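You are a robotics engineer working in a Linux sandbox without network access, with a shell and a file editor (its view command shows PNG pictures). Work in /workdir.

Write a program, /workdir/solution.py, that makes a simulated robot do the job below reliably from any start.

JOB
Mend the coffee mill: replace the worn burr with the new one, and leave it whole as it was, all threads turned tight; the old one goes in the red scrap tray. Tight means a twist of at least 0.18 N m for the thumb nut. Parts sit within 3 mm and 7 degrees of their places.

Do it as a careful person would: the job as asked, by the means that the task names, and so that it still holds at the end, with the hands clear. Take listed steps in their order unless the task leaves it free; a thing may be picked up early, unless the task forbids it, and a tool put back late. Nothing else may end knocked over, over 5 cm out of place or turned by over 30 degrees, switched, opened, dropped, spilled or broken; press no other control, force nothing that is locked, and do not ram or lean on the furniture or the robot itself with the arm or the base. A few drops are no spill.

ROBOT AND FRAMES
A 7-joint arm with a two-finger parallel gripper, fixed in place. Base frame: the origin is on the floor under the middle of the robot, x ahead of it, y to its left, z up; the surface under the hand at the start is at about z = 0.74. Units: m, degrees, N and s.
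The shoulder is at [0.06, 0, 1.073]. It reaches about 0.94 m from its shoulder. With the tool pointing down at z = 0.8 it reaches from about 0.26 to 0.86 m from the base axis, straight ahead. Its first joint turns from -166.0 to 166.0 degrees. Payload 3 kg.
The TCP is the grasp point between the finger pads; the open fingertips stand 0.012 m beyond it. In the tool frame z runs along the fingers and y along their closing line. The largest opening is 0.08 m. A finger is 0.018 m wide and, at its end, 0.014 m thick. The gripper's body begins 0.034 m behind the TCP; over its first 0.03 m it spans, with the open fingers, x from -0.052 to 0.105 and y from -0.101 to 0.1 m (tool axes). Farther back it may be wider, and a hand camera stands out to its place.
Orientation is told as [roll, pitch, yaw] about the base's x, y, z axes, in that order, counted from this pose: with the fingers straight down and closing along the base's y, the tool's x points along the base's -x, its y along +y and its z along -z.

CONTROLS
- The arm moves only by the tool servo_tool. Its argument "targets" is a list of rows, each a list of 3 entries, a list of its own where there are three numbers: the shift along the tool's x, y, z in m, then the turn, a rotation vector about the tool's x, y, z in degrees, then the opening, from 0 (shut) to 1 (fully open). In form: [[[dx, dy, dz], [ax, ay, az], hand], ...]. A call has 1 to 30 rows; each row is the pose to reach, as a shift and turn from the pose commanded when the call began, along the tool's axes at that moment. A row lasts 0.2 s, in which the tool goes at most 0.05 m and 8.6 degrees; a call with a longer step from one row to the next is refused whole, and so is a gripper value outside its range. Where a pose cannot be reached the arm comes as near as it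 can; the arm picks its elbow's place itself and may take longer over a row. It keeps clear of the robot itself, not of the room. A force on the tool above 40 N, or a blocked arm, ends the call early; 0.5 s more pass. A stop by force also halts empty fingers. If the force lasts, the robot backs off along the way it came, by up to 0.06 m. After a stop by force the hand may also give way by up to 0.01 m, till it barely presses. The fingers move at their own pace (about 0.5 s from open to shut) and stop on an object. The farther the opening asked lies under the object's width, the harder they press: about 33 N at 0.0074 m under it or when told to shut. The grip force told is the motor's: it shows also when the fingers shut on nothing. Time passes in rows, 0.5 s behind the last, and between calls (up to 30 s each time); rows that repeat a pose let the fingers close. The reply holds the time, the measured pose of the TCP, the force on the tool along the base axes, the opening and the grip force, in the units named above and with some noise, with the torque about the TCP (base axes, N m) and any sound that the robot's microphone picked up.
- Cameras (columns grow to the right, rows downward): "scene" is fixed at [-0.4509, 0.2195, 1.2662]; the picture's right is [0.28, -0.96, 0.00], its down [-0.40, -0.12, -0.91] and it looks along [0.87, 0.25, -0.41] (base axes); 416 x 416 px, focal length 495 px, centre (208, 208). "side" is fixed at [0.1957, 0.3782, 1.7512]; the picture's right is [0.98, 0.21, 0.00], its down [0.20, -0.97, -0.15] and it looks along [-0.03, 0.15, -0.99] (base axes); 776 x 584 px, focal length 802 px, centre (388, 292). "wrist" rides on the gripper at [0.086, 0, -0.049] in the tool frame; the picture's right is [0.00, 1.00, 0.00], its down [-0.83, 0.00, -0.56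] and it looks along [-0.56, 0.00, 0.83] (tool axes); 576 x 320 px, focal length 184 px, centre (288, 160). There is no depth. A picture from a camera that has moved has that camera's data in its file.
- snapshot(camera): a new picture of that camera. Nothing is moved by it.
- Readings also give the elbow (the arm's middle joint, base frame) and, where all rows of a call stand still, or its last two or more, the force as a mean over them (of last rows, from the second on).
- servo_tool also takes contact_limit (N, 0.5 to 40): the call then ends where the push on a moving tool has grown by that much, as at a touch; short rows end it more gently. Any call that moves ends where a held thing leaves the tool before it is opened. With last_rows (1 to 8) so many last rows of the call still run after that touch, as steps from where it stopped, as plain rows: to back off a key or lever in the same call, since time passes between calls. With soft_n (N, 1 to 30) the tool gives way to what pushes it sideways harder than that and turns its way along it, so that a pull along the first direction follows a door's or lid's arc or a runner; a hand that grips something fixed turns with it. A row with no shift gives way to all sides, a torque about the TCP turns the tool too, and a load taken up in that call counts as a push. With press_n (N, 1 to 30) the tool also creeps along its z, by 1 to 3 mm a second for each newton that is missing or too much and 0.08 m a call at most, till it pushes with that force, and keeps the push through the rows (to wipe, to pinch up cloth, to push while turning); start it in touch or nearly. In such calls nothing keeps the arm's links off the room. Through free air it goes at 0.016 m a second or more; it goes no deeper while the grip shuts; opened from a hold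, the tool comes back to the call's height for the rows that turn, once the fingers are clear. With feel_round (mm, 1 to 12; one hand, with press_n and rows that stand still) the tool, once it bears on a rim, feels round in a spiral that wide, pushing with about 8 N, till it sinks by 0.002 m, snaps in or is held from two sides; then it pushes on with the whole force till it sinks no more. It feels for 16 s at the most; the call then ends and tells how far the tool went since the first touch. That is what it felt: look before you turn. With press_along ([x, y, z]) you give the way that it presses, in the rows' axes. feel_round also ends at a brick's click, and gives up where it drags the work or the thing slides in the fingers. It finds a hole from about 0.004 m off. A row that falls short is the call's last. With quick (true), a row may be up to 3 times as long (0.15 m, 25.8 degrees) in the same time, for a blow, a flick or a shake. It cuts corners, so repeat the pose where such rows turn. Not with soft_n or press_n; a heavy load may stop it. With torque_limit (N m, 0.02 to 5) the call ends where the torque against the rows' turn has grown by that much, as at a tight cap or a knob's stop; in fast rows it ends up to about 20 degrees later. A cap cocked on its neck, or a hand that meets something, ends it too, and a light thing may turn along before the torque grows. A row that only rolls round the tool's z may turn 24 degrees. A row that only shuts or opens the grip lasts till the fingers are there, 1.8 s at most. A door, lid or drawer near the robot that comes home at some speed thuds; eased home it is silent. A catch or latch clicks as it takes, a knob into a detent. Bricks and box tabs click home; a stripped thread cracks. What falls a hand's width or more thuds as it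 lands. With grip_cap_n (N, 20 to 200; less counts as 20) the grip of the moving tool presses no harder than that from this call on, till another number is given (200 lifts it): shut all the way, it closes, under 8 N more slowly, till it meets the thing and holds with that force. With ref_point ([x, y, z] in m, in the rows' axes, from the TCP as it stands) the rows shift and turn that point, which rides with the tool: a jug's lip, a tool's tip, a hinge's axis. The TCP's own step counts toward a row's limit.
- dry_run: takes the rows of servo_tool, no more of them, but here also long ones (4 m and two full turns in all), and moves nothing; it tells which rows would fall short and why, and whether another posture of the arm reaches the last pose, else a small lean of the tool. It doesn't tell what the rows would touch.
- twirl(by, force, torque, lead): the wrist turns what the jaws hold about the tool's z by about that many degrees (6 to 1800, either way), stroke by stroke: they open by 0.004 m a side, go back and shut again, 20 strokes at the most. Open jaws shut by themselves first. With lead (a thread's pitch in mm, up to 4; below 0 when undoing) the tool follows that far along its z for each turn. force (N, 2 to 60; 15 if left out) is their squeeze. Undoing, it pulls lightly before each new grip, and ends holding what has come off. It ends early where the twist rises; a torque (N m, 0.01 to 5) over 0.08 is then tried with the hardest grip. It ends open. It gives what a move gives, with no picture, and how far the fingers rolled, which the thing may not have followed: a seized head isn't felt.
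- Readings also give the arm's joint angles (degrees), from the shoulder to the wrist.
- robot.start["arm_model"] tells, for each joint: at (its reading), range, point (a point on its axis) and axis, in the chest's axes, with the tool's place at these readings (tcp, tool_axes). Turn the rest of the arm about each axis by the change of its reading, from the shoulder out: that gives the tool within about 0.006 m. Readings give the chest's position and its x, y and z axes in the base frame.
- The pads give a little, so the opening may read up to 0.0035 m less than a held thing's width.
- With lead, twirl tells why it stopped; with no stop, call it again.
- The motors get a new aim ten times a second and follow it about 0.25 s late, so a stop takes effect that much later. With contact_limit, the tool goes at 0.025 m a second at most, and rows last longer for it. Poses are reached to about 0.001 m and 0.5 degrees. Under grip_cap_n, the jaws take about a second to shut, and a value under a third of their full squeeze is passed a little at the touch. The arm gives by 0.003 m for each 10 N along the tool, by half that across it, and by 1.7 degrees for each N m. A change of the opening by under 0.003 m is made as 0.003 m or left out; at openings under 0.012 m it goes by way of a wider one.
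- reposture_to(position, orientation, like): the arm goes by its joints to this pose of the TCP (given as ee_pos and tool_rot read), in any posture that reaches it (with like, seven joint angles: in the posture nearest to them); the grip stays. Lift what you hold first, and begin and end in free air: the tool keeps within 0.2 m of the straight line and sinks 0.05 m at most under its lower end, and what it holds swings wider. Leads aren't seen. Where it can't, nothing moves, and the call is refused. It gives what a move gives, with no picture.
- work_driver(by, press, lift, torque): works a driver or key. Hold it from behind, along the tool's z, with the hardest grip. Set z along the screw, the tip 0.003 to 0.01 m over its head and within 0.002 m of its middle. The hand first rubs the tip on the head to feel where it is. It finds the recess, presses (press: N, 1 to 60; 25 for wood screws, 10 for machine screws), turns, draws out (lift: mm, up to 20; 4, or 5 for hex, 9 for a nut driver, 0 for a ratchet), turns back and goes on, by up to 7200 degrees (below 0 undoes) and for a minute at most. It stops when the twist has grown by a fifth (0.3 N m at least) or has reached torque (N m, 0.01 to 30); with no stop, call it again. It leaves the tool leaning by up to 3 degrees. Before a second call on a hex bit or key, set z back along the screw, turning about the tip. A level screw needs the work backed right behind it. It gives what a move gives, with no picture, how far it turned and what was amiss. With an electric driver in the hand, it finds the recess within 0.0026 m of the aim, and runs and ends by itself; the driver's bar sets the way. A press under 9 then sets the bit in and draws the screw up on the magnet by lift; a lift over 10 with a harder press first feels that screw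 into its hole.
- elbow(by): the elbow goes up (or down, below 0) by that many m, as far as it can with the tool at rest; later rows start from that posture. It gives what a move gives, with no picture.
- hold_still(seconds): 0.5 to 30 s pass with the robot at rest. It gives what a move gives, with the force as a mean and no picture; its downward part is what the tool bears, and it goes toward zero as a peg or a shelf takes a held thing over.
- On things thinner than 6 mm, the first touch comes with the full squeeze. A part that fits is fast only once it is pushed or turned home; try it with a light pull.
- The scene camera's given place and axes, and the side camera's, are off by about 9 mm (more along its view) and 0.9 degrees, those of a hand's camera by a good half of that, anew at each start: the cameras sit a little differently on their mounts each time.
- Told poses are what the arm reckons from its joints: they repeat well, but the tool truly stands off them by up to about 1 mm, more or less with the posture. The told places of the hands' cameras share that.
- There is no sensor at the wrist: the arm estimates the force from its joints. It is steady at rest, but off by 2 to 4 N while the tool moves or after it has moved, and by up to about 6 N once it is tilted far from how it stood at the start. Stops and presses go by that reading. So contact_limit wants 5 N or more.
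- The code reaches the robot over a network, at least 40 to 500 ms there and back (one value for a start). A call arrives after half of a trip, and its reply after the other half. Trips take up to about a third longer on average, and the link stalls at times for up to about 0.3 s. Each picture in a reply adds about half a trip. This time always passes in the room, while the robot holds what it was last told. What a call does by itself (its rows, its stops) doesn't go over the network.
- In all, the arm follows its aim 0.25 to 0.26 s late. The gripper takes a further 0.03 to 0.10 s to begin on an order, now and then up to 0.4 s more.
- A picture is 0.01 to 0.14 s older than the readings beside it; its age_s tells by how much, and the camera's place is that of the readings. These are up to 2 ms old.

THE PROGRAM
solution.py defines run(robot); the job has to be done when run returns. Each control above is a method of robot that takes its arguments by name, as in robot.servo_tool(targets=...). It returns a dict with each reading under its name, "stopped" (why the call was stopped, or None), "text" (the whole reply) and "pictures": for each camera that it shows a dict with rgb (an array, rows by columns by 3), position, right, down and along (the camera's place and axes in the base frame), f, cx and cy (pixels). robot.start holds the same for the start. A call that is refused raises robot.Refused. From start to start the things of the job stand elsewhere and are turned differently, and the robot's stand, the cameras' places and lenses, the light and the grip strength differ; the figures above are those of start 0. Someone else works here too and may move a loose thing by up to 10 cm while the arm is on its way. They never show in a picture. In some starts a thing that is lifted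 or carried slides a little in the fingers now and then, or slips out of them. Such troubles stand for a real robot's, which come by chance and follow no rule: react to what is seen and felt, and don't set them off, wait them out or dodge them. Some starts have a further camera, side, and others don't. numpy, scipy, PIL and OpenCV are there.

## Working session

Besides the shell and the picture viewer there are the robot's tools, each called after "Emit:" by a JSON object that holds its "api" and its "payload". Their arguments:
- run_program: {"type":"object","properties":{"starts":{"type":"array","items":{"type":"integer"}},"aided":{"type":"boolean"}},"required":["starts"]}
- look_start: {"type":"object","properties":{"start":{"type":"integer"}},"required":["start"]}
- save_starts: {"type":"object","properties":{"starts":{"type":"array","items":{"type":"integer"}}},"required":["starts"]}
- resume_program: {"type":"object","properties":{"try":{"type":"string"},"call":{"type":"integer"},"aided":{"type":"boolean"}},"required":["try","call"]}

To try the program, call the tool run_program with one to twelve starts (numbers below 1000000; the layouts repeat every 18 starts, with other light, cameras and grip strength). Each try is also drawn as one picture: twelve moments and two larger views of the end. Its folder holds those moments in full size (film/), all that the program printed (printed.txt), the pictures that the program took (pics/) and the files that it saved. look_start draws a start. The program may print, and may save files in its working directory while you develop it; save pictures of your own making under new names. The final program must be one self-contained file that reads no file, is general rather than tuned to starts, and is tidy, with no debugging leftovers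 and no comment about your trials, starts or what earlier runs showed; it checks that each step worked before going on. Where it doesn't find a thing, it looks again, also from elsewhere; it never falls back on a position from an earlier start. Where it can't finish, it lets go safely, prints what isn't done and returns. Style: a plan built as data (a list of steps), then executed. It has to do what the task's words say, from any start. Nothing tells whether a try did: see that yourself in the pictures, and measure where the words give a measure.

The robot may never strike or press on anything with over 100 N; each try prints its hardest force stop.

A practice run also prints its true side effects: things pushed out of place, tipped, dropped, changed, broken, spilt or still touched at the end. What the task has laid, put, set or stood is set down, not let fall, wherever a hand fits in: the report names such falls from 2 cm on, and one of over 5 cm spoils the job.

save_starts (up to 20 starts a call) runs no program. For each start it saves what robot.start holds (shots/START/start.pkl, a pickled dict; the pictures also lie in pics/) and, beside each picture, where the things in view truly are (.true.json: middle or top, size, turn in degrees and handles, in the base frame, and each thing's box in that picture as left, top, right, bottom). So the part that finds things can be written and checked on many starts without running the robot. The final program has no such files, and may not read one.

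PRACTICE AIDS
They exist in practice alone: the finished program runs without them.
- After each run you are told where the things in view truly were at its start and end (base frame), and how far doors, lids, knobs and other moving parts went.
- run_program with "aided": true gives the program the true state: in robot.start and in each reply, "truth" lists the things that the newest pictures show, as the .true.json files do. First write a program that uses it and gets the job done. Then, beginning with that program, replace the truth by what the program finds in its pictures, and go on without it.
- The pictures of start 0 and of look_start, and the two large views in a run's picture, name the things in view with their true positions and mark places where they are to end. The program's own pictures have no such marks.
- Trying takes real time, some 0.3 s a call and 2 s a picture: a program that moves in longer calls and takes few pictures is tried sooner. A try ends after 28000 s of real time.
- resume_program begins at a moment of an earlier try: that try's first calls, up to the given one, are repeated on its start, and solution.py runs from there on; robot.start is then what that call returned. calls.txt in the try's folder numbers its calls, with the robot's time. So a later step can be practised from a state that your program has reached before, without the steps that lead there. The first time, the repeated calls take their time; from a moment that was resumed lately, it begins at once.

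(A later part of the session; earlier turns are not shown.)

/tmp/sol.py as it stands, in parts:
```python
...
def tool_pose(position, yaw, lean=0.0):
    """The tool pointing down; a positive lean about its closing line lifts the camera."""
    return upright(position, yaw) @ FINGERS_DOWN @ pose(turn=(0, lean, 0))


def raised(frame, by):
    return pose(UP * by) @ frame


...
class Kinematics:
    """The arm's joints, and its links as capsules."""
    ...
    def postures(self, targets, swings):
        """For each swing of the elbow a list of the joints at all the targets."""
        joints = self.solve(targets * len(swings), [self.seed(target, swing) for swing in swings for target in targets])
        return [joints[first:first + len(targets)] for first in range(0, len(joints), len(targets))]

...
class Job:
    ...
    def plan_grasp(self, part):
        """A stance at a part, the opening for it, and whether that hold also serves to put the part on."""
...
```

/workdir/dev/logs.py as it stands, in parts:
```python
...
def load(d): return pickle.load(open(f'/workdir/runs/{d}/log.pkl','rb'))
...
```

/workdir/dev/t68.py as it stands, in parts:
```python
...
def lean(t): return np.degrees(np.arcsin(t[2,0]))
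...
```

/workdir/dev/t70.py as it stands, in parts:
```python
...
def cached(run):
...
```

```bash
cd /workdir; for s in 208 216; do echo "=== $s"; grep -v regrasp_cost runs/020_start$s/printed.txt | cut -c1-170; done
```

```text
=== 208

# survey 0.0   spot mill [(0.6, 0), (0.32, 0), (0.24, 0)] (0.6287 0.4343 0.7400 t0 y1) 
  spot leaflet stand [(0.69, 0), (0.44, 0), (0.4, 0)] (0.6478 0.1456 0.7401 t0 y-90) 
  spot scrap tray [(0.8, 0), (0.38, 0), (0.3, 0)] (0.4799 0.5164 0.7401 t0 y92) 
  spot new burr [(0.61, 0), (0.22, 0), (0.14, 0)] (0.6099 0.3099 0.7401 t0 y-0) 

# _tests 35.4 
# lay new burr 84 35.4   plan_grasp None
  plan_grasp None
  plan_grasp None
  plan_grasp None
  plan_grasp None

GROUP FAILED new burr the hand cannot get at the new burr TRUE c[0.611, 0.309, 0.762] t0 y-77.0

# withdraw 35.4 
# lay thumb nut 90 68.3 
# park thumb nut 68.3 -0.4 0.2 1.3 1.9 2.4 3.3 3.6 4.5 5.1 6.1 6.5   carry stance 0.046 sw0 lean-0 [0.473 0.371 0.755]
  hold moved [-0.4  0.  -0.8] [-0.   0.1  0. ]
  held [0.4741 0.3707 0.7879] t0 TRUE c[0.475, 0.37, 0.788] t0 y38.0
  short 0.1 (goal tilt 0)
  plan_grasp stance 0.026 sw0 lean-20 [0.473 0.371 0.757]
  spot thumb nut [(0.91, 0), (0.33, 0), (0.22, 0)] (0.4732 0.3722 0.7401 t0 y-0) 
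  grip 0.0248 force None
  carry stance 0.174 sw0 lean57 [0.496 0.363 0.773]
  held [0.5054 0.363  0.8115] t77 TRUE c[0.506, 0.361, 0.811] t77 y154.0
  short -5.8 (goal tilt 77)
  examine thumb nut [(0.69, 180), (0.64, 0), (0.27, 90)] ('(0.4671 0.3588 0.7551 t180 y-180)', array([0.4671, 0.3588, 0.7476])) TRUE c[0.468, 0.357, 0.747] t180 y18.0
  LAID, askew 90 TRUE c[0.468, 0.357, 0.747] t180 y18.0
  plan_grasp None
  plan_grasp stance 0.245 sw0 lean-15 [0.469 0.361 0.756]
  grip 0.0251 force 90
  carry stance 1.429 sw0 lean36 [0.438 0.388 0.775]
  held [0.4455 0.3828 0.8126] t129 TRUE c[0.446, 0.382, 0.812] t129 y103.0
  short -5.9 (goal tilt 129)
  examine thumb nut [(0.66, 180), (0.61, 0), (0.33, 90)] ('(0.4618 0.3723 0.7551 t180 y-180)', array([0.4618, 0.3723, 0.7476])) TRUE c[0.463, 0.371, 0.747] t180 y123.0
  plan_grasp None
  plan_grasp stance 0.245 sw0 lean-15 [0.463 0.376 0.756]
  grip 0.0251 force None
  carry stance 1.429 sw0 lean36 [0.438 0.387 0.775]
  held [0.4458 0.3824 0.8125] t129 TRUE c[0.446, 0.382, 0.812] t129 y-143.0
  short -5.6 (goal tilt 129)
  examine thumb nut [(0.69, 180), (0.63, 0), (0.33, 90)] ('(0.4611 0.3754 0.7551 t180 y-180)', array([0.4611, 0.3754, 0.7476])) TRUE c[0.462, 0.374, 0.747] t180 y-146.0
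  plan_grasp None
  plan_grasp stance 0.246 sw0 lean-21 [0.463 0.377 0.757]

GROUP FAILED thumb nut the arm does not reach there TRUE c[0.462, 0.374, 0.747] t180 y-146.0

# withdraw 355.0 
# lay crank 30 358.4 
# park crank 358.4   plan_grasp stance 0.011 sw0 lean-0 [0.629 0.431 0.882]
  on spindle crank -0.4 -0.2
  grip 0.0215 force None
  carry stance 0.058 sw-30 lean-0 [0.73  0.311 0.755]
  hold moved [-1.  -0.4 -0.4] [ 0.2 -3.5 -0.1]
  held [0.7644 0.3111 0.7945] t3 TRUE c[0.766, 0.31, 0.795] t4 y0.0
  short -1.1 (goal tilt 0)
  plan_grasp None
  plan_grasp stance 0.025 sw-30 lean-3 [0.726 0.315 0.757]
  spot crank [(0.22, 0), (0.06, 0), (0.06, 0)] NO TRUE c[0.767, 0.31, 0.755] t0 y1.0
  reach_for False 
  lying crank [(0.67, 0), (0.33, 73), (0.32, 73)] (0.7314 0.3101 0.7401 t0 y0)
  examine crank [(0.69, 0), (0.24, 90), (0.22, 73)] ('(0.7312 0.3112 0.7401 t0 y0)', array([0.7666, 0.3115, 0.7556])) TRUE c[0.767, 0.31, 0.755] t0 y1.0
  plan_grasp None
  plan_grasp stance 0.030 sw-30 lean3 [0.729 0.311 0.757]
  spot crank [(0.75, 0), (0.4, 0), (0.31, 0)] (0.7308 0.3109 0.7401 t0 y0) 
  grip 0.0215 force None
  carry stance 0.148 sw-30 lean12 [0.7   0.331 0.769]
  hold moved [-0.   0.3 -0.4] [-0.1  0.9 -0.4]
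  held [0.7367 0.3225 0.8017] t10 TRUE c[0.737, 0.321, 0.802] t9 y-14.0
  short -5.5 (goal tilt 9)
  examine crank [(0.62, 0), (0.26, 73), (0.23, 90)] ('(0.7012 0.3317 0.7401 t0 y-15)', array([0.7354, 0.3228, 0.7556])) TRUE c[0.735, 0.321, 0.755] t0 y-14.0
  plan_grasp stance 0.068 sw-30 lean-20 [0.701 0.332 0.757]
  spot crank [(0.38, 0), (0.07, 0), (0.03, 0)] (0.7004 0.3310 0.7401 t0 y-9) 
  grip 0.0211 force None
  carry stance 0.203 sw0 lean63 [0.499 0.285 0.777]
  held [0.5157 0.2939 0.8467] t83 TRUE c[0.514, 0.29, 0.848] t83 y29.0
  short -6.2 (goal tilt 83)
  examine crank [(0.67, 73), (0.47, 90), (0.33, 0)] ('(0.5346 0.2421 0.7501 t73 y67)', array([0.5347, 0.2806, 0.7532])) TRUE c[0.536, 0.278, 0.754] t75 y68.0
  LAID, askew 30 TRUE c[0.536, 0.278, 0.754] t75 y68.0
  plan_grasp None
  plan_grasp None
  plan_grasp None
  plan_grasp None
  plan_grasp None

GROUP FAILED crank the hand cannot get at the crank TRUE c[0.536, 0.278, 0.754] t75 y68.0

# withdraw 627.1 The mill has its new burr, and the worn one is in the scrap tray.

# withdraw 645.0 real 1032 s, cpu 287 s
=== 216

# survey 0.0   spot mill [(0.48, 0), (0.32, 0), (0.22, 0)] (0.2124 0.6088 0.7400 t0 y45) 
  spot leaflet stand [(0.63, 0), (0.44, 0), (0.2, 0)] (0.4262 0.4192 0.7402 t0 y-45) 
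  spot scrap tray [(0.71, 0), (0.49, 0), (0.36, 0)] (0.0831 0.5145 0.7402 t0 y127) 
  spot new burr [(0.58, 0), (0.2, 0), (0.2, 0)] (0.3645 0.6198 0.7402 t0 y0) 

# _tests 46.5 
# lay new burr 45 46.5   plan_grasp stance 0.017 sw0 lean-20 [0.365 0.62  0.786]
  spot new burr [(0.66, 0), (0.18, 0), (0.17, 0)] (0.3637 0.6202 0.7402 t0 y0) 
  grip 0.0190 force None
  carry stance 0.151 sw0 lean57 [0.182 0.439 0.778]
  hold moved [0.6 0.1 1.2] [-0. -0.  0.]
  held [0.2052 0.4449 0.8129] t77 TRUE c[0.204, 0.445, 0.813] t77 y-114.0
  short -6.0 (goal tilt 77)
  examine new burr [(0.5, 98), (0.35, 98), (0.3, 98)] ('(0.2153 0.4410 0.7564 t98 y10)', array([0.1934, 0.4371, 0.7532])) TRUE c[0.193, 0.437, 0.753] t99 y20.0
  LAID, askew 45 TRUE c[0.193, 0.437, 0.753] t99 y20.0
  plan_grasp None
  plan_grasp None
  plan_grasp None
  plan_grasp stance 0.114 sw-30 lean-0 [0.193 0.437 0.753]
  grip missed 0.0303
  grip 0.0303 force 45
  lying new burr [(0.58, 98), (0.38, 98), (0.35, 98)] (0.1659 0.4765 0.7564 t98 y61)
  examine new burr [(0.55, 98), (0.32, 98), (0.26, 0)] ('(0.1656 0.4765 0.7564 t98 y63)', array([0.1555, 0.4567, 0.7532])) TRUE c[0.155, 0.456, 0.753] t99 y-29.0
  plan_grasp None
  plan_grasp stance 0.080 sw0 lean-15 [0.148 0.442 0.76 ]
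  grip 0.0190 force None
  carry stance 0.135 sw0 lean63 [0.198 0.441 0.784]
  hold moved [0.7 0.  1.1] [-0. -0.  0.]
  held [0.2004 0.4443 0.8067] t20 TRUE c[0.2, 0.443, 0.807] t21 y146.0
  short -0.5 (goal tilt 20)
  examine new burr [(0.52, 0), (0.27, 98), (0.17, 98)] ('(0.1855 0.4307 0.7402 t0 y0)', array([0.1855, 0.4307, 0.7627])) TRUE c[0.185, 0.431, 0.762] t0 y135.0
  plan_grasp stance 0.005 sw-30 lean-0 [0.185 0.431 0.783]
  spot new burr [(0.78, 0), (0.33, 0), (0.33, 0)] (0.1855 0.4307 0.7402 t0 y0) 
  grip 0.0190 force None
  RECOVERED real 479

# lay new burr 30 340.0 
# park new burr 340.0   carry stance 0.027 sw0 lean0 [0.329 0.684 0.783]
  held [0.3288 0.6845 0.8032] t0 TRUE c[0.329, 0.685, 0.803] t1 y-120.0
  short -0.2 (goal tilt 0)
  plan_grasp stance 0.015 sw0 lean-20 [0.329 0.684 0.786]
  spot new burr [(0.7, 0), (0.17, 0), (0.15, 0)] (0.3295 0.6847 0.7402 t0 y0) 
  grip 0.0197 force None
  carry stance 0.151 sw0 lean57 [0.182 0.439 0.778]
  hold moved [0.3 0.  0.5] [-0.   0.1  0. ]
  held [0.2041 0.445  0.8127] t77 TRUE c[0.204, 0.445, 0.811] t74 y-84.0
  short -5.9 (goal tilt 77)
  examine new burr [(0.48, 98), (0.46, 98), (0.32, 98)] ('(0.2150 0.4471 0.7564 t98 y12)', array([0.1932, 0.4424, 0.7532])) TRUE c[0.193, 0.442, 0.753] t99 y-70.0
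  LAID, askew 30 TRUE c[0.193, 0.442, 0.753] t99 y-70.0
  plan_grasp None
  plan_grasp None
  plan_grasp None
  plan_grasp stance 0.084 sw0 lean-0 [0.193 0.442 0.753]
  grip 0.0190 force 30
  carry stance 1.088 sw-30 lean0 [0.368 0.697 0.753]
  held [0.3671 0.699  0.7948] t99 TRUE c[0.364, 0.701, 0.794] t99 y48.0
  short -0.2 (goal tilt 99)
  examine new burr [(0.53, 98), (0.21, 98), (0.2, 98)] ('(0.3490 0.7173 0.7564 t98 y135)', array([0.3649, 0.7017, 0.7532])) TRUE c[0.364, 0.702, 0.753] t99 y48.0
  plan_grasp None
  plan_grasp stance 0.077 sw0 lean-21 [0.369 0.698 0.763]
  grip 0.0187 force None
  carry stance 0.137 sw0 lean60 [0.194 0.437 0.774]
  held [0.2001 0.444  0.8065] t17 TRUE c[0.2, 0.444, 0.803] t17 y121.0
  short 3.1 (goal tilt 17)
  examine new burr [(0.54, 0), (0.27, 98), (0.18, 98)] ('(0.1956 0.4397 0.7402 t0 y0)', array([0.1956, 0.4397, 0.7627])) TRUE c[0.195, 0.44, 0.762] t0 y120.0
  plan_grasp stance 0.006 sw-30 lean-0 [0.196 0.44  0.783]
  spot new burr [(0.8, 0), (0.22, 0), (0.1, 0)] (0.1957 0.4397 0.7402 t0 y-0) 
  grip 0.0197 force None
  RECOVERED real 872

# park new burr 613.6   carry stance 0.027 sw0 lean-0 [0.329 0.684 0.784]
  hold moved [0.2 0.2 0.9] [-0.2 -0.4 -0. ]
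  held [0.3294 0.6843 0.8026] t0 TRUE c[0.329, 0.684, 0.803] t0 y-139.0
  short -0.1 (goal tilt 0)

# lay thumb nut 45 632.7 
# park thumb nut 632.7 -0.3 0.3 1.0 1.8 2.5 3.1 3.8 4.5 5.1 6.0 6.6   carry stance 0.043 sw-60 lean-0 [0.432 0.629 0.754]
  hold moved [0.7 0.1 1.2] [-0.   0.1 -0. ]
  held [0.4324 0.6295 0.7866] t0 TRUE c[0.431, 0.631, 0.787] t0 y-18.0
  short -0.9 (goal tilt 0)
  plan_grasp stance 0.051 sw-60 lean-20 [0.433 0.628 0.757]
  spot thumb nut [(0.87, 0), (0.15, 0), (0.08, 0)] (0.4325 0.6306 0.7402 t0 y-0) 
  grip 0.0245 force None
  carry stance 0.185 sw0 lean57 [0.216 0.41  0.773]
The thumb nut slipped out of the fingers.
  SLIP thumb nut at 0.229 from mill, z 0.300 clock 829.8 TRUE c[0.332, 0.488, 0.747] t180 y123.0

# park thumb nut 833.2   lying thumb nut [(0.76, 0), (0.71, 180), (0.37, 90)] (0.3321 0.4888 0.7402 t0 y0)
  examine thumb nut [(0.67, 0), (0.54, 180), (0.29, 90)] ('(0.3320 0.4887 0.7402 t0 y-0)', array([0.332 , 0.4887, 0.7477])) TRUE c[0.332, 0.488, 0.747] t180 y123.0
  plan_grasp None
  plan_grasp None
  plan_grasp None
  plan_grasp None
  plan_grasp None

GROUP FAILED thumb nut the hand cannot get at the thumb nut TRUE c[0.332, 0.488, 0.747] t180 y123.0

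# withdraw 876.1 
# lay crank 90 889.6 
# park crank 889.6   plan_grasp stance 0.011 sw0 lean-0 [0.213 0.608 0.882]
  on spindle crank 0.7 0.1
  grip 0.0214 force None
  carry stance 0.045 sw-30 lean-0 [0.433 0.628 0.755]
  hold moved [ 0.  -0.   0.5] [ 0.1 -1.   0.2]
  held [0.4156 0.6592 0.7952] t1 TRUE c[0.416, 0.658, 0.794] t4 y120.0
  short -0.2 (goal tilt 0)
  plan_grasp None
  plan_grasp stance 0.014 sw-30 lean-0 [0.431 0.631 0.757]
  spot crank [(0.87, 0), (0.25, 0), (0.17, 0)] (0.4337 0.6280 0.7402 t0 y120) 
  grip 0.0214 force None
  carry stance 0.080 sw-30 lean0 [0.431 0.631 0.756]
  hold moved [-0.   0.  -0.1] [ 0.   0.  -0.3]
  held [0.4151 0.6591 0.7952] t0 TRUE c[0.415, 0.658, 0.795] t1 y121.0
  short -0.2 (goal tilt 0)
  plan_grasp None
  plan_grasp stance 0.023 sw0 lean-6 [0.396 0.69  0.768]
  spot crank [(0.57, 0), (0.26, 0), (0.14, 0)] (0.4341 0.6288 0.7402 t0 y121) 
  grip 0.0207 force None
  carry stance 0.071 sw0 lean-6 [0.396 0.69  0.768]
  held [0.4152 0.6584 0.7953] t0 TRUE c[0.415, 0.658, 0.795] t0 y119.0
  short -0.1 (goal tilt 0)
  plan_grasp None
  plan_grasp stance 0.026 sw-30 lean9 [0.396 0.689 0.766]
  spot crank [(0.74, 0), (0.37, 0), (0.26, 0)] (0.4317 0.6283 0.7402 t0 y119) 
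  grip 0.0211 force None
  carry stance 0.072 sw0 lean9 [0.14  0.407 0.766]
  hold moved [ 0.  -0.1  0.4] [ 0.   1.4 -0. ]
  held [0.1708 0.4262 0.7958] t2 TRUE c[0.171, 0.425, 0.794] t3 y-152.0
  short 1.0 (goal tilt 0)
  plan_grasp stance 0.056 sw-60 lean-20 [0.201 0.444 0.757]

GROUP FAILED crank the arm does not reach there TRUE c[0.171, 0.425, 0.755] t0 y-152.0

# withdraw 1112.2 The mill has its new burr, and the worn one is in the scrap tray.

# withdraw 1116.7 real 1734 s, cpu 351 s
```

```bash
cd /workdir; for s in 205 212; do echo "=== $s"; grep -v regrasp_cost runs/020_start$s/printed.txt | cut -c1-170 | head -150; done
```

```text
=== 205

# survey 0.0   spot mill [(0.54, 0), (0.32, 0), (0.24, 0)] (0.1241 0.5804 0.7400 t0 y-0) 
  spot leaflet stand [(0.7, 0), (0.51, 0), (0.47, 0)] (0.4054 0.5985 0.7395 t0 y0) 
  spot scrap tray [(0.81, 0), (0.54, 0), (0.43, 0)] (0.0659 0.4404 0.7395 t0 y147) 
  spot new burr [(0.49, 0), (0.29, 0), (0.21, 0)] (0.2011 0.7120 0.7395 t0 y0) 

# _tests 42.5 
# lay new burr 45 42.5   plan_grasp stance 0.029 sw0 lean-20 [0.201 0.712 0.785]
  spot new burr [(0.63, 0), (0.21, 0), (0.14, 0)] (0.2005 0.7119 0.7395 t0 y-0) 
  grip 0.0195 force None
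  carry stance 0.126 sw0 lean57 [0.093 0.76  0.778]
The new burr slipped out of the fingers.
  SLIP new burr at 0.139 from mill, z 0.079 clock 95.4 TRUE c[0.244, 0.735, 0.753] t99 y118.0
  lying new burr [(0.42, 98), (0.32, 98), (0.32, 98)] (0.2242 0.7261 0.7557 t98 y-158)
  examine new burr [(0.47, 98), (0.44, 98), (0.42, 99)] ('(0.2238 0.7265 0.7557 t98 y-158)', array([0.2445, 0.7346, 0.7525])) TRUE c[0.244, 0.735, 0.753] t99 y118.0
  plan_grasp None
  plan_grasp stance 0.145 sw0 lean3 [0.247 0.735 0.757]
  grip 0.0191 force None
  carry stance 1.047 sw0 lean-9 [0.115 0.76  0.763]
  hold moved [ 0.3 -0.   0.7] [ 0.  -0.4  0. ]
  held [0.1164 0.76   0.7969] t85 TRUE c[0.119, 0.76, 0.798] t86 y-93.0
  short -1.0 (goal tilt 86)
  examine new burr [(0.51, 96), (0.48, 97), (0.46, 98)] ('(0.1404 0.7590 0.7549 t96 y61)', array([0.118 , 0.7598, 0.7524])) TRUE c[0.118, 0.76, 0.753] t99 y-82.0
  plan_grasp None
  plan_grasp stance 0.071 sw0 lean51 [0.108 0.76  0.762]
  grip 0.0191 force None
  carry stance 0.108 sw0 lean-27 [0.097 0.778 0.778]
  hold moved [-0.3 -0.  -0.6] [ 0.   0.1 -0. ]
  held [0.0896 0.7794 0.8075] t18 TRUE c[0.09, 0.78, 0.807] t21 y-149.0
  short 0.4 (goal tilt 18)
  examine new burr [(0.69, 0), (0.19, 98), (0.18, 98)] ('(0.1048 0.7767 0.7395 t0 y0)', array([0.1048, 0.7767, 0.762 ])) TRUE c[0.104, 0.777, 0.762] t0 y-149.0
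  plan_grasp stance 0.012 sw0 lean-20 [0.105 0.777 0.785]
  spot new burr [(0.85, 0), (0.37, 0), (0.22, 0)] (0.1043 0.7768 0.7395 t0 y0) 
  grip 0.0195 force None
  carry stance 0.124 sw0 lean63 [0.045 0.755 0.774]
  hold moved [-0.1  0.4 -0.1] [-0.3 -0.   0.1]
  held [0.0673 0.7607 0.8115] t83 TRUE c[0.068, 0.761, 0.812] t83 y-79.0
  short -6.2 (goal tilt 83)
  examine new burr [(0.51, 98), (0.25, 98), (0.22, 98)] ('(0.0835 0.7700 0.7557 t98 y19)', array([0.0625, 0.7627, 0.7525])) TRUE c[0.062, 0.762, 0.753] t99 y-71.0
  LAID, askew 45 TRUE c[0.062, 0.762, 0.753] t99 y-71.0
  plan_grasp None
  plan_grasp None
  plan_grasp None
  plan_grasp stance 0.101 sw0 lean-0 [0.062 0.763 0.753]
  grip missed 0.0488
  grip 0.0488 force 45
  lying new burr [(0.52, 98), (0.28, 0), (0.25, 98)] (0.0821 0.7702 0.7557 t98 y20)
  examine new burr [(0.54, 98), (0.2, 98), (0.2, 0)] ('(0.0824 0.7703 0.7557 t98 y18)', array([0.0612, 0.7635, 0.7525])) TRUE c[0.06, 0.764, 0.753] t99 y-70.0
  plan_grasp None
  plan_grasp stance 0.074 sw0 lean51 [0.052 0.76  0.762]
  grip 0.0188 force None
The new burr slipped out of the fingers.
  SLIP new burr at 0.193 from mill, z 0.047 clock 456.9 TRUE c[0.059, 0.763, 0.753] t99 y-72.0
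  lying new burr [(0.5, 98), (0.26, 98), (0.2, 0)] (0.0815 0.7702 0.7557 t98 y17)
  examine new burr [(0.56, 98), (0.19, 98), (0.19, 98)] ('(0.0818 0.7690 0.7557 t98 y15)', array([0.0603, 0.7631, 0.7525])) TRUE c[0.059, 0.763, 0.753] t99 y-72.0
  plan_grasp None
  plan_grasp stance 0.077 sw0 lean-18 [0.053 0.761 0.761]
  grip 0.0188 force None
  carry stance 0.114 sw0 lean63 [0.056 0.758 0.775]
REFUSED reposture_to it found no way there; nothing moved
  hold moved [0.8 0.1 1.4] [-0.   0.1  0.1]
  held [0.0653 0.7598 0.8062] t17 TRUE c[0.064, 0.76, 0.807] t18 y90.0
  short -0.0 (goal tilt 17)
  examine new burr [(0.76, 0), (0.28, 98), (0.21, 98)] ('(0.0493 0.7556 0.7395 t0 y0)', array([0.0493, 0.7556, 0.762 ])) TRUE c[0.049, 0.756, 0.762] t0 y90.0
  plan_grasp stance 0.012 sw0 lean-20 [0.049 0.756 0.785]
  spot new burr [(0.86, 0), (0.33, 0), (0.23, 0)] (0.0490 0.7558 0.7395 t0 y0) 
  grip 0.0195 force None
  carry stance 0.125 sw0 lean63 [0.046 0.755 0.773]
  hold moved [0.4 0.4 0.7] [-0.3  0.   0.1]
  held [0.068  0.7608 0.8113] t83 TRUE c[0.068, 0.761, 0.812] t83 y108.0
  short -5.7 (goal tilt 83)
  examine new burr [(0.5, 98), (0.3, 98), (0.25, 98)] ('(0.0833 0.7075 0.7556 t98 y-90)', array([0.0618, 0.7132, 0.7525])) TRUE c[0.061, 0.714, 0.753] t99 y-104.0
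  LAID, askew 45 TRUE c[0.061, 0.714, 0.753] t99 y-104.0
  plan_grasp None
  plan_grasp None
  plan_grasp None
  plan_grasp stance 0.112 sw30 lean-9 [0.062 0.713 0.757]
  grip missed 0.0310
  grip 0.0310 force 45
  lying new burr [(0.48, 98), (0.34, 98), (0.3, 98)] (0.0553 0.6940 0.7557 t98 y-53)
  examine new burr [(0.55, 98), (0.22, 98), (0.18, 98)] ('(0.0554 0.6934 0.7557 t98 y-52)', array([0.0417, 0.7109, 0.7525])) TRUE c[0.041, 0.711, 0.753] t99 y-125.0
  plan_grasp None
  plan_grasp stance 0.084 sw60 lean-18 [0.039 0.715 0.762]
  grip 0.0191 force None
  carry stance 0.116 sw0 lean60 [0.103 0.757 0.773]
The new burr slipped out of the fingers.
  SLIP new burr at 0.158 from mill, z 0.106 clock 739.4 TRUE c[0.028, 0.704, 0.762] t0 y156.0
  lying new burr [(0.65, 0), (0.3, 98), (0.3, 98)] (0.0279 0.7039 0.7395 t0 y0)
  examine new burr [(0.7, 0), (0.38, 0), (0.26, 0)] ('(0.0284 0.7039 0.7395 t0 y0)', array([0.0284, 0.7039, 0.762 ])) TRUE c[0.028, 0.704, 0.762] t0 y156.0
  plan_grasp stance 0.014 sw0 lean-20 [0.028 0.704 0.785]
  spot new burr [(0.75, 0), (0.24, 0), (0.21, 0)] (0.0281 0.7035 0.7395 t0 y0) 
  grip 0.0191 force None
  carry stance 0.126 sw0 lean57 [0.093 0.76  0.777]

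GROUP FAILED new burr the arm met something on its way TRUE c[0.096, 0.733, 0.792] t36 y119.0

# withdraw 829.1   carry stance 0.024 sw0 lean-20 [0.14  0.7   0.786]
The new burr slipped out of the fingers.
  SLIP new burr at 0.128 from mill, z 0.095 clock 839.4 TRUE c[0.174, 0.739, 0.762] t0 y129.0

# lay thumb nut 45 846.0 
# park thumb nut 846.0 -0.3 0.3 1.0 1.8 2.4 3.4 4.1 4.5 5.4 6.1 6.7   carry stance 0.019 sw0 lean-0 [0.089 0.741 0.754]
  hold moved [0.3 0.1 1.7] [-0.  -2.8 -0. ]
  held [0.0887 0.7403 0.7856] t3 TRUE c[0.09, 0.743, 0.787] t0 y-33.0
  short -1.1 (goal tilt 0)
  plan_grasp stance 0.029 sw0 lean-20 [0.089 0.74  0.756]
  spot thumb nut [(0.64, 0), (0.14, 0)] (0.0896 0.7421 0.7395 t0 y-0) 
  grip 0.0251 force None
  carry stance 0.160 sw0 lean57 [0.104 0.76  0.773]
  hold moved [0.6 0.  1. ] [-0.   0.2  0. ]
  held [0.1139 0.7598 0.8109] t77 TRUE c[0.112, 0.76, 0.811] t77 y-85.0
  short -6.1 (goal tilt 77)
  examine thumb nut [(0.62, 90), (0.5, 0), (0.39, 180)] ('(0.1166 0.7655 0.7521 t90 y-1)', array([0.1091, 0.7656, 0.7521])) TRUE c[0.109, 0.765, 0.753] t90 y-90.0
  LAID, askew 45 TRUE c[0.109, 0.765, 0.753] t90 y-90.0
  plan_grasp None
  plan_grasp None
  plan_grasp None
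  plan_grasp stance 0.098 sw0 lean-0 [0.109 0.766 0.756]
  grip 0.0241 force 45
  carry stance 1.047 sw0 lean-6 [0.113 0.76  0.756]
  held [0.1126 0.7599 0.7928] t84 TRUE c[0.111, 0.759, 0.793] t86 y-129.0
  short -0.2 (goal tilt 84)
  examine thumb nut [(0.6, 90), (0.43, 0), (0.28, 180)] ('(0.1178 0.7559 0.7521 t90 y-44)', array([0.1124, 0.7611, 0.7521])) TRUE c[0.112, 0.761, 0.753] t90 y-134.0
  plan_grasp None
  plan_grasp stance 0.090 sw-60 lean-12 [0.111 0.762 0.755]
  grip 0.0261 force None
  carry stance 1.043 sw0 lean-6 [0.114 0.76  0.756]
  hold moved [-0.7 -0.  -1.3] [ 0.  -0.1  0. ]
  held [0.1123 0.7603 0.7934] t84 TRUE c[0.113, 0.761, 0.793] t85 y84.0
  short 1.1 (goal tilt 84)
  examine thumb nut [(0.56, 90), (0.55, 93), (0.54, 93)] ('(0.1078 0.7613 0.7521 t90 y163)', array([0.115 , 0.7591, 0.7521])) TRUE c[0.114, 0.759, 0.753] t90 y75.0
  plan_grasp None
  plan_grasp stance 0.059 sw0 lean-24 [0.117 0.758 0.762]
  grip 0.0248 force None
The thumb nut slipped out of the fingers.
  SLIP thumb nut at 0.179 from mill, z 0.062 clock 1184.8 TRUE c[0.154, 0.77, 0.748] t178 y98.0

# park thumb nut 1187.9   lying thumb nut [(0.77, 0), (0.69, 180), (0.33, 90)] (0.1528 0.7689 0.7395 t0 y0)
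  examine thumb nut [(0.81, 0), (0.7, 180), (0.41, 90)] ('(0.1527 0.7692 0.7395 t0 y0)', array([0.1527, 0.7692, 0.747 ])) TRUE c[0.153, 0.769, 0.747] t180 y99.0
  plan_grasp stance 0.000 sw0 lean-0 [0.153 0.769 0.754]
  spot thumb nut [(0.91, 0), (0.06, 0), (0.03, 0)] (0.1526 0.7685 0.7395 t0 y-0) 
  reach_for False 
  lying thumb nut [(0.79, 0), (0.7, 180), (0.25, 90)] (0.1534 0.7690 0.7395 t0 y0)
  examine thumb nut [(0.78, 0), (0.67, 180), (0.42, 90)] ('(0.1527 0.7692 0.7395 t0 y0)', array([0.1527, 0.7692, 0.747 ])) TRUE c[0.153, 0.769, 0.747] t180 y99.0
  plan_grasp stance 0.000 sw0 lean-0 [0.153 0.769 0.754]
  spot thumb nut [(0.88, 0), (0.05, 0), (0.04, 0)] (0.1528 0.7684 0.7395 t0 y-0) 
  reach_for False 
  lying thumb nut [(0.79, 0), (0.7, 180), (0.31, 90)] (0.1540 0.7685 0.7395 t0 y0)
  examine thumb nut [(0.77, 0), (0.67, 180), (0.46, 90)] ('(0.1530 0.7692 0.7395 t0 y0)', array([0.153 , 0.7692, 0.747 ])) TRUE c[0.153, 0.769, 0.747] t180 y99.0
  plan_grasp stance 0.000 sw0 lean-0 [0.153 0.769 0.754]
=== 212

# survey 0.0   spot mill [(0.64, 0), (0.32, 0), (0.25, 0)] (0.4537 0.5691 0.7400 t0 y48) 
  spot leaflet stand [(0.88, 0), (0.56, 0), (0.39, 0)] (0.6419 0.7786 0.7399 t0 y45) 
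  spot scrap tray [(0.59, 0), (0.36, 0), (0.32, 0)] (0.5849 0.4629 0.7399 t0 y148) 
  spot new burr [(0.69, 0), (0.24, 0), (0.22, 0)] (0.2998 0.5249 0.7399 t0 y0) 

# _tests 46.4 
# lay new burr 45 46.4   plan_grasp stance 0.012 sw0 lean-20 [0.3   0.525 0.785]
  spot new burr [(0.67, 0), (0.18, 0), (0.18, 0)] (0.3005 0.5249 0.7399 t0 y0) 
  grip 0.0191 force None
  carry stance 0.106 sw0 lean63 [0.303 0.664 0.774]
  hold moved [0.7 0.3 0.9] [-0.2  0.1  0.1]
  held [0.3206 0.6802 0.8106] t83 TRUE c[0.32, 0.68, 0.811] t83 y127.0
  short -5.7 (goal tilt 83)
  examine new burr [(0.55, 98), (0.27, 0), (0.26, 0)] ('(0.3250 0.6894 0.7561 t98 y47)', array([0.3097, 0.6733, 0.7529])) TRUE c[0.31, 0.673, 0.753] t99 y144.0
  LAID, askew 45 TRUE c[0.31, 0.673, 0.753] t99 y144.0
  plan_grasp None
  plan_grasp None
  plan_grasp None
  plan_grasp stance 0.101 sw0 lean-0 [0.31  0.673 0.753]
  grip missed 0.0307
  grip 0.0307 force 45
  lying new burr [(0.46, 98), (0.34, 98), (0.28, 98)] (0.3081 0.6865 0.7561 t98 y77)
  examine new burr [(0.49, 98), (0.27, 98), (0.24, 98)] ('(0.3079 0.6867 0.7561 t98 y79)', array([0.3035, 0.6649, 0.7529])) TRUE c[0.303, 0.665, 0.753] t99 y175.0
  plan_grasp None
  plan_grasp stance 0.092 sw0 lean-18 [0.303 0.66  0.763]
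  grip 0.0187 force None
  carry stance 0.101 sw0 lean60 [0.307 0.678 0.773]
  hold moved [-0.3  0.1 -0.5] [-0.  -0.1  0.1]
  held [0.3154 0.6776 0.8069] t20 TRUE c[0.315, 0.678, 0.803] t21 y-129.0
  short 4.6 (goal tilt 20)
  examine new burr [(0.72, 0), (0.31, 98), (0.31, 98)] ('(0.3009 0.6770 0.7399 t0 y0)', array([0.3009, 0.677 , 0.7624])) TRUE c[0.3, 0.677, 0.762] t0 y-134.0
  plan_grasp stance 0.000 sw0 lean-0 [0.301 0.677 0.783]
  spot new burr [(0.71, 0), (0.21, 0), (0.19, 0)] (0.3011 0.6770 0.7399 t0 y0) 
  grip 0.0196 force None
  RECOVERED real 387

# lay new burr 30 279.1 
# park new burr 279.1   carry stance 0.010 sw0 lean-0 [0.317 0.678 0.783]
  hold moved [ 0.4 -0.2  0.7] [ 0.1  0.1 -0. ]
  held [0.3171 0.6772 0.8019] t0 TRUE c[0.317, 0.677, 0.803] t0 y-89.0
  short -0.7 (goal tilt 0)
  plan_grasp stance 0.016 sw0 lean-20 [0.317 0.678 0.785]
  spot new burr [(0.73, 0), (0.19, 0), (0.17, 0)] (0.3179 0.6777 0.7399 t0 y0) 
  grip 0.0194 force None
  carry stance 0.106 sw0 lean63 [0.303 0.664 0.774]
  hold moved [0.9 0.2 1.4] [-0.1  0.1  0. ]
  held [0.3207 0.6805 0.8108] t83 TRUE c[0.32, 0.68, 0.812] t83 y135.0
  short -5.8 (goal tilt 83)
  examine new burr [(0.59, 98), (0.24, 98), (0.24, 98)] ('(0.3209 0.6922 0.7561 t98 y48)', array([0.306 , 0.6757, 0.7529])) TRUE c[0.306, 0.676, 0.753] t99 y133.0
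  LAID, askew 30 TRUE c[0.306, 0.676, 0.753] t99 y133.0
  plan_grasp None
  plan_grasp None
  plan_grasp None
  plan_grasp stance 0.069 sw0 lean-0 [0.306 0.676 0.753]
  grip 0.0190 force 30
  carry stance 1.031 sw0 lean15 [0.318 0.677 0.758]
  hold moved [-1.1 -0.  -3.7] [-0.  -3.1 -0. ]
  held [0.3218 0.6762 0.8006] t87 TRUE c[0.323, 0.676, 0.797] t84 y77.0
  short 4.5 (goal tilt 84)
  examine new burr [(0.46, 98), (0.44, 98), (0.44, 98)] ('(0.3417 0.6715 0.7561 t98 y-14)', array([0.3201, 0.6769, 0.7529])) TRUE c[0.32, 0.677, 0.753] t99 y73.0
  plan_grasp None
  plan_grasp stance 0.074 sw0 lean51 [0.31  0.679 0.762]
  grip 0.0190 force None
  carry stance 0.091 sw0 lean-27 [0.312 0.672 0.778]
  held [0.3165 0.6773 0.8059] t20 TRUE c[0.317, 0.678, 0.807] t21 y-31.0
  short -0.7 (goal tilt 20)
  examine new burr [(0.71, 0), (0.31, 98), (0.3, 98)] ('(0.3054 0.6652 0.7399 t0 y0)', array([0.3054, 0.6652, 0.7624])) TRUE c[0.305, 0.665, 0.762] t0 y-44.0
  plan_grasp stance 0.001 sw0 lean-0 [0.305 0.665 0.783]
  spot new burr [(0.63, 0), (0.16, 0), (0.16, 0)] (0.3053 0.6651 0.7399 t0 y0) 
  grip 0.0191 force None
  RECOVERED real 688

# park new burr 503.1   carry stance 0.010 sw0 lean0 [0.317 0.678 0.783]
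  hold moved [ 0.1 -0.3  0.3] [ 0.2 -0.1 -0. ]
  held [0.317  0.678  0.8024] t0 TRUE c[0.317, 0.678, 0.803] t0 y-44.0
  short -0.2 (goal tilt 0)

# lay thumb nut 45 516.6 
# park thumb nut 516.6 0.2 0.6 1.1 1.8 2.3 3.0 4.0 4.8 5.2 5.9 7.0   carry stance 0.050 sw0 lean0 [0.489 0.39  0.754]
  held [0.4888 0.3893 0.7874] t0 TRUE c[0.489, 0.389, 0.787] t0 y-137.0
  short 0.7 (goal tilt 0)
  plan_grasp stance 0.026 sw0 lean-20 [0.489 0.39  0.757]
  spot thumb nut [(0.88, 0), (0.38, 0), (0.17, 0)] (0.4895 0.3894 0.7399 t0 y0) 
  grip 0.0251 force None
  carry stance 0.174 sw0 lean57 [0.26  0.696 0.773]
  hold moved [0.9 0.  1.4] [-0.   0.1  0. ]
  held [0.2705 0.6932 0.8108] t77 TRUE c[0.269, 0.694, 0.812] t77 y-23.0
  short -5.8 (goal tilt 77)
  examine thumb nut [(0.55, 90), (0.53, 91), (0.52, 91)] ('(0.2713 0.6885 0.7525 t90 y-15)', array([0.2641, 0.6904, 0.7525])) TRUE c[0.264, 0.691, 0.753] t90 y-104.0
  LAID, askew 45 TRUE c[0.264, 0.691, 0.753] t90 y-104.0
  plan_grasp None
  plan_grasp None
  plan_grasp None
  plan_grasp stance 0.106 sw0 lean27 [0.264 0.69  0.756]
  grip 0.0240 force 45
  carry stance 0.182 sw0 lean-12 [0.488 0.388 0.755]
  held [0.4898 0.3893 0.7915] t51 TRUE c[0.49, 0.391, 0.793] t64 y-169.0
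  short -0.1 (goal tilt 51)
  examine thumb nut [(0.84, 0), (0.64, 180), (0.41, 90)] ('(0.4781 0.3907 0.7399 t0 y0)', array([0.4781, 0.3907, 0.7474])) TRUE c[0.478, 0.391, 0.747] t0 y179.0
  plan_grasp stance 0.000 sw0 lean-0 [0.478 0.391 0.754]
  spot thumb nut [(0.91, 0), (0.15, 0), (0.07, 0)] (0.4782 0.3910 0.7399 t0 y0) 
  grip 0.0252 force None
  RECOVERED real 1125

# park thumb nut 824.2   carry stance 0.050 sw0 lean-0 [0.489 0.39  0.754]
  held [0.4894 0.3896 0.7872] t0 TRUE c[0.489, 0.389, 0.788] t0 y179.0
  short -0.9 (goal tilt 0)

# lay crank 90 838.3 
# park crank 838.3   plan_grasp stance 0.011 sw0 lean-0 [0.453 0.566 0.881]
  on spindle crank -0.3 0.4
  grip 0.0214 force None
  carry stance 0.054 sw0 lean-0 [0.237 0.649 0.754]
  hold moved [ 1.1 -0.7  0.3] [0.3 3.7 0.8]
  held [0.2565 0.68   0.7938] t4 TRUE c[0.255, 0.68, 0.795] t4 y60.0
  short -1.0 (goal tilt 0)
  plan_grasp stance 0.028 sw0 lean-20 [0.237 0.65  0.757]
  spot crank [(0.8, 0), (0.36, 0), (0.34, 0)] (0.2379 0.6500 0.7399 t0 y61) 
  grip 0.0214 force None
  carry stance 0.059 sw0 lean63 [0.237 0.674 0.821]
  hold moved [0.5 0.2 0.9] [-0.2 -0.1 -0.4]
  held [0.236  0.6719 0.8252] t82 TRUE c[0.236, 0.671, 0.826] t83 y-109.0
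  short -1.1 (goal tilt 83)
  examine crank [(0.34, 171), (0.32, 14), (0.29, 168)] NO TRUE c[0.263, 0.717, 0.755] t0 y-120.0
  LAID, askew 90 TRUE c[0.263, 0.717, 0.755] t0 y-120.0
  lying crank [(0.72, 0), (0.38, 90), (0.37, 73)] (0.2811 0.7466 0.7399 t0 y-120)
  examine crank [(0.72, 0), (0.26, 0), (0.26, 73)] ('(0.2803 0.7474 0.7399 t0 y-120)', array([0.2627, 0.7168, 0.7554])) TRUE c[0.263, 0.717, 0.755] t0 y-120.0
  plan_grasp stance 0.020 sw0 lean-0 [0.28  0.747 0.754]
  spot crank [(0.84, 0), (0.39, 0), (0.35, 0)] (0.2804 0.7472 0.7399 t0 y-120) 
  grip 0.0209 force 90
  RECOVERED real 1770

# park crank 1109.5   carry stance 0.055 sw0 lean-0 [0.241 0.681 0.754]
  held [0.2588 0.6507 0.7949] t0 TRUE c[0.259, 0.651, 0.795] t0 y-61.0
  short 0.0 (goal tilt 0)
The mill has its new burr, and the worn one is in the scrap tray.

# withdraw 1124.6 real 1809 s, cpu 479 s
```

```bash
cd /workdir/dev; export OMP_NUM_THREADS=1; python - <<'E'
from t70 import *
np.set_printoptions(suppress=True,precision=3,linewidth=160)
L=load('020_start205')
for i,(n,k,r) in enumerate(L):
    if r.get('stopped') and n=='reposture_to':
        for j in range(i-3,i+2):
            n,k,r=L[j]; print(j,n,{a:np.round(b,3) for a,b in k.items() if a in('position','orientation','like')},r.get('ee_pos'),r.get('tool_rot'),r.get('joint angles'),r.get('ft_force'),r.get('stopped'))
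        print(L[i][2]['text'][:600])
for run,p,ln,sw in (('020_start216',(0.201,0.444,0.757),-20,-60),('020_start208',(0.463,0.377,0.757),-21,0)):
    k=S.Kinematics(load(run)[0][2])
    for yaw in range(0,360,15):
        P=k.postures([S.raised(S.tool_pose(p,yaw,ln),z) for z in (0,.06,.12,.18,.24)],[sw])[0]
        if P[0] is not None and any(q is None for q in P): print(run,yaw,[None if q is None else q.round(0).tolist() for q in P])
print('normal grasps')
for run in RUNS:
    job=cached(run); out=[]
    for p in (S.NEW_BURR,):
        st,op,ok=job.plan_grasp(p); out.append((round(st.cost,3),round(lean(st.tool)),st.swing,ok))
    print(run,out)
E
```

```text
31 servo_tool {} [0.2004, 0.7118, 0.7852] [0.1, -19.9, -150.1] [74.5, 63.9, 1.7, 58.4, 13.1, 72.5, -140.1] [2.0, 0.6, -0.7] None
32 servo_tool {} [0.2004, 0.7119, 0.8244] [0.1, -19.9, -150.1] [74.1, 59.8, 2.2, 59.9, 12.5, 74.9, -139.4] [0.8, 1.0, -3.4] None
33 reposture_to {'position': array([0.2  , 0.712, 0.848]), 'orientation': array([   0.1,  -19.9, -150.1]), 'like': array([  73.992,   57.703,    2.2  ,   60.3  ,   12.469,   76.598, -138.976])} [0.2002, 0.7115, 0.8473] [0.1, -19.9, -150.1] [73.8, 57.7, 2.5, 60.4, 12.2, 76.5, -138.9] [2.2, 1.7, -2.7] None
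34 reposture_to {'position': array([0.093, 0.76 , 0.848]), 'orientation': array([  0.,  57., 180.]), 'like': array([ 99.601,  66.144,   0.   ,  54.828, -56.899,  80.78 , -58.93 ])} [0.1592, 0.7135, 0.8181] [-0.2, 14.0, -166.9] [81.7, 46.9, 2.8, 87.8, -22.6, 42.7, -93.2] [-3.4, 1.7, 0.2] the held thing left the tool; the commanded pose is now the measured one
35 servo_tool {} [0.1626, 0.7131, 0.8191] [-0.2, 14.2, -167.2] [81.7, 46.9, 2.5, 87.8, -22.6, 42.7, -93.0] [0.3, 1.2, 1.4] None
clock: 95.4
ee_pos: [0.1592, 0.7135, 0.8181]
tool_rot: [-0.2, 14.0, -166.9]
ft_force: [-3.4, 1.7, 0.2]
ft_torque: [-0.16, -0.11, -0.17]
grip_width: 0.0
gripper_force: 21.9
joint angles: [81.7, 46.9, 2.8, 87.8, -22.6, 42.7, -93.2]
elbow: [0.097, 0.2851, 1.229]
chest position: [-0.0009, 0.0003, 1.0729]
chest axes: [[1.0, 0.0006, 0.0005], [-0.0006, 1.0, -0.0004], [-0.0005, 0.0004, 1.0]]
stopped: the held thing left the tool; the commanded pose is now the measured one
262 servo_tool {} [0.039, 0.7152, 0.7624] [0.1, -17.9, -51.8] [67.4, 77.7, 52.9, 57.4, -61.9, 84.9, -193.1] [0.6, 1.9, 1.6] None
263 servo_tool {} [0.0391, 0.7152, 0.7621] [0.1, -17.9, -51.8] [67.4, 77.7, 52.9, 57.4, -61.9, 84.8, -193.1] [0.2, 1.6, 1.5] None
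264 servo_tool {} [0.0385, 0.7148, 0.8023] [0.1, -17.8, -51.8] [65.5, 74.8, 56.1, 59.5, -62.3, 88.1, -192.6] [-0.5, 1.4, -1.8] None
265 reposture_to {'position': array([0.038, 0.715, 0.847]), 'orientation': array([  0.1, -17.8, -51.8]), 'like': array([  65.156,   70.175,   56.1  ,   60.692,  -59.008,   90.349, -193.265])} [0.0382, 0.715, 0.8459] [0.4, -17.5, -51.8] [64.5, 70.7, 57.4, 61.2, -60.4, 90.3, -192.7] [0.8, 0.9, 1.4] the held thing left the tool; the commanded pose is now the measured one
266 servo_tool {} [0.038, 0.7149, 0.8456] [0.4, -17.6, -51.8] [64.5, 70.7, 57.3, 61.2, -60.4, 90.3, -192.8] [0.7, 0.9, 1.4] None
clock: 739.4
ee_pos: [0.0382, 0.715, 0.8459]
tool_rot: [0.4, -17.5, -51.8]
ft_force: [0.8, 0.9, 1.4]
ft_torque: [-0.06, 0.14, -0.1]
grip_width: 0.0
gripper_force: 23.4
joint angles: [64.5, 70.7, 57.4, 61.2, -60.4, 90.3, -192.7]
elbow: [0.132, 0.312, 1.1351]
chest position: [0.0, -0.0002, 1.073]
chest axes: [[1.0, 0.0, 0.0], [0.0, 1.0, 0.0], [0.0, 0.0, 1.0]]
stopped: the held thing left the tool; the commanded pose is now the measured one
291 servo_tool {} [0.028, 0.7032, 0.7853] [0.0, -20.0, -105.0] [89.3, 63.2, 3.1, 58.9, 2.8, 77.2, -164.8] [1.9, 1.3, 1.4] None
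292 servo_tool {} [0.0279, 0.7032, 0.7855] [0.0, -20.0, -105.0] [89.3, 63.2, 3.1, 58.9, 2.8, 77.2, -164.8] [1.7, 1.4, 1.3] None
293 servo_tool {} [0.0282, 0.703, 0.825] [0.0, -20.0, -105.0] [88.9, 59.0, 3.8, 60.5, 2.3, 79.8, -164.4] [1.1, 1.4, -1.4] None
294 reposture_to {'position': array([0.093, 0.76 , 0.817]), 'orientation': array([ -0.,  57., 180.]), 'like': array([ 99.571,  70.161,   0.   ,  51.825, -57.054,  80.203, -58.082])} [0.0844, 0.7247, 0.8105] [1.6, 15.6, -142.6] [84.9, 47.7, 5.8, 88.8, -28.6, 38.5, -106.9] [7.3, 5.7, 5.2] the force on the tool passed its limit at 45 N (the readings are from after the stop); the commanded pose is now the measured one
295 reposture_to {'position': array([0.084, 0.725, 0.84 ]), 'orientation': array([   1.6,   15.6, -142.6]), 'like': array([  85.041,   44.283,    5.8  ,   89.94 ,  -27.1  ,   40.502, -108.331])} [0.0845, 0.7243, 0.8403] [1.6, 15.5, -142.5] [84.1, 44.3, 6.9, 90.0, -28.0, 40.7, -108.0] [1.1, 2.4, 1.7] None
clock: 829.1
ee_pos: [0.0844, 0.7247, 0.8105]
tool_rot: [1.6, 15.6, -142.6]
ft_force: [7.3, 5.7, 5.2]
ft_torque: [-0.9, 0.15, 0.96]
grip_width: 0.0191
gripper_force: 41.1
joint angles: [84.9, 47.7, 5.8, 88.8, -28.6, 38.5, -106.9]
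elbow: [0.0768, 0.288, 1.2251]
chest position: [-0.0003, -0.0004, 1.073]
chest axes: [[1.0, 0.0005, 0.0001], [-0.0005, 1.0, 0.0002], [-0.0001, -0.0002, 1.0]]
stops so far: 1, the hardest at 45 N
stopped: the force on the tool passed its limit at 45 N (the readings are from after the stop); the commanded pose is now the measured one
293 servo_tool {} [0.0282, 0.703, 0.825] [0.0, -20.0, -105.0] [88.9, 59.0, 3.8, 60.5, 2.3, 79.8, -164.4] [1.1, 1.4, -1.4] None
294 reposture_to {'position': array([0.093, 0.76 , 0.817]), 'orientation': array([ -0.,  57., 180.]), 'like': array([ 99.571,  70.161,   0.   ,  51.825, -57.054,  80.203, -58.082])} [0.0844, 0.7247, 0.8105] [1.6, 15.6, -142.6] [84.9, 47.7, 5.8, 88.8, -28.6, 38.5, -106.9] [7.3, 5.7, 5.2] the force on the tool passed its limit at 45 N (the readings are from after the stop); the commanded pose is now the measured one
295 reposture_to {'position': array([0.084, 0.725, 0.84 ]), 'orientation': array([   1.6,   15.6, -142.6]), 'like': array([  85.041,   44.283,    5.8  ,   89.94 ,  -27.1  ,   40.502, -108.331])} [0.0845, 0.7243, 0.8403] [1.6, 15.5, -142.5] [84.1, 44.3, 6.9, 90.0, -28.0, 40.7, -108.0] [1.1, 2.4, 1.7] None
296 reposture_to {'position': array([0.14, 0.7 , 0.84]), 'orientation': array([   0.   ,  -20.   , -120.001]), 'like': array([  81.486,   57.028,    0.   ,   61.714,    7.312,   80.06 , -160.969])} [0.144, 0.7062, 0.835] [-0.1, -11.4, -127.2] [78.0, 51.5, 5.5, 73.7, 1.4, 64.9, -151.7] [1.9, 1.3, 0.0] the held thing left the tool; the commanded pose is now the measured one
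297 servo_tool {} [0.1438, 0.7069, 0.8353] [0.0, -11.3, -127.3] [78.0, 51.5, 5.6, 73.6, 1.3, 64.9, -151.5] [2.7, 2.6, 0.2] None
clock: 839.4
ee_pos: [0.144, 0.7062, 0.835]
tool_rot: [-0.1, -11.4, -127.2]
ft_force: [1.9, 1.3, 0.0]
ft_torque: [-0.24, 0.18, -0.17]
grip_width: 0.0
gripper_force: 32.0
joint angles: [78.0, 51.5, 5.5, 73.7, 1.4, 64.9, -151.7]
elbow: [0.1139, 0.294, 1.206]
chest position: [0.0, -0.0005, 1.073]
chest axes: [[1.0, 0.0, 0.0], [0.0, 1.0, 0.0003], [0.0, -0.0003, 1.0]]
stops so far: 1, the hardest at 45 N
stopped: the held thing left the tool; the commanded pose is now the measured one
020_start216 60 [[152.0, 62.0, -60.0, 139.0, 114.0, 37.0, -57.0], None, [145.0, 17.0, -60.0, 150.0, 59.0, 6.0, -30.0], [127.0, -9.0, -60.0, 153.0, -42.0, 15.0, 45.0], [130.0, -26.0, -60.0, 150.0, -51.0, 33.0, 50.0]]
020_start216 300 [[143.0, 60.0, -60.0, 127.0, 54.0, 51.0, 104.0], None, None, None, None]
020_start216 315 [[145.0, 61.0, -60.0, 130.0, 56.0, 46.0, 90.0], [142.0, 40.0, -60.0, 135.0, 30.0, 41.0, 104.0], None, None, None]
020_start216 330 [[148.0, 62.0, -60.0, 132.0, 61.0, 41.0, 73.0], [144.0, 39.0, -60.0, 138.0, 29.0, 33.0, 91.0], None, None, None]
020_start216 345 [[151.0, 64.0, -60.0, 134.0, 69.0, 37.0, 55.0], [146.0, 39.0, -60.0, 141.0, 33.0, 26.0, 75.0], [138.0, 15.0, -60.0, 143.0, -14.0, 31.0, 106.0], None, None]
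020_start208 45 [[42.0, 35.0, 0.0, 135.0, -6.0, -11.0, 3.0], None, [44.0, 15.0, 0.0, 140.0, 7.0, 3.0, -7.0], [43.0, 7.0, 0.0, 141.0, 3.0, 12.0, -4.0], [43.0, -1.0, 0.0, 139.0, 2.0, 21.0, -4.0]]
020_start208 255 [[46.0, 39.0, 0.0, 109.0, -13.0, 51.0, -199.0], [46.0, 32.0, 0.0, 111.0, -12.0, 56.0, -201.0], None, None, None]
normal grasps
016_start54 [(np.float64(0.003), 0, 0, True)]
016_start55 [(np.float64(0.0), 0, 0, True)]
016_start56 [(np.float64(0.0), 0, 0, True)]
016_start57 [(np.float64(0.036), 20, 60, True)]
016_start58 [(np.float64(0.0), 0, 0, True)]
016_start59 [(np.float64(0.043), -28, -30, True)]
016_start60 [(np.float64(0.0), 0, 0, True)]
016_start61 [(np.float64(0.0), 0, 0, True)]
016_start62 [(np.float64(0.012), -20, 0, True)]
016_start53 [(np.float64(0.0), 0, 0, True)]
016_start49 [(np.float64(0.0), 0, 0, True)]
015_start45 [(np.float64(0.004), 0, 0, True)]
015_start46 [(np.float64(0.031), 10, -30, True)]
015_start47 [(np.float64(0.012), -20, 0, True)]
015_start48 [(np.float64(0.007), -10, 0, True)]
015_start50 [(np.float64(0.0), 0, 0, True)]
015_start51 [(np.float64(0.011), -10, 30, True)]
015_start52 [(np.float64(0.017), -20, 0, True)]
```

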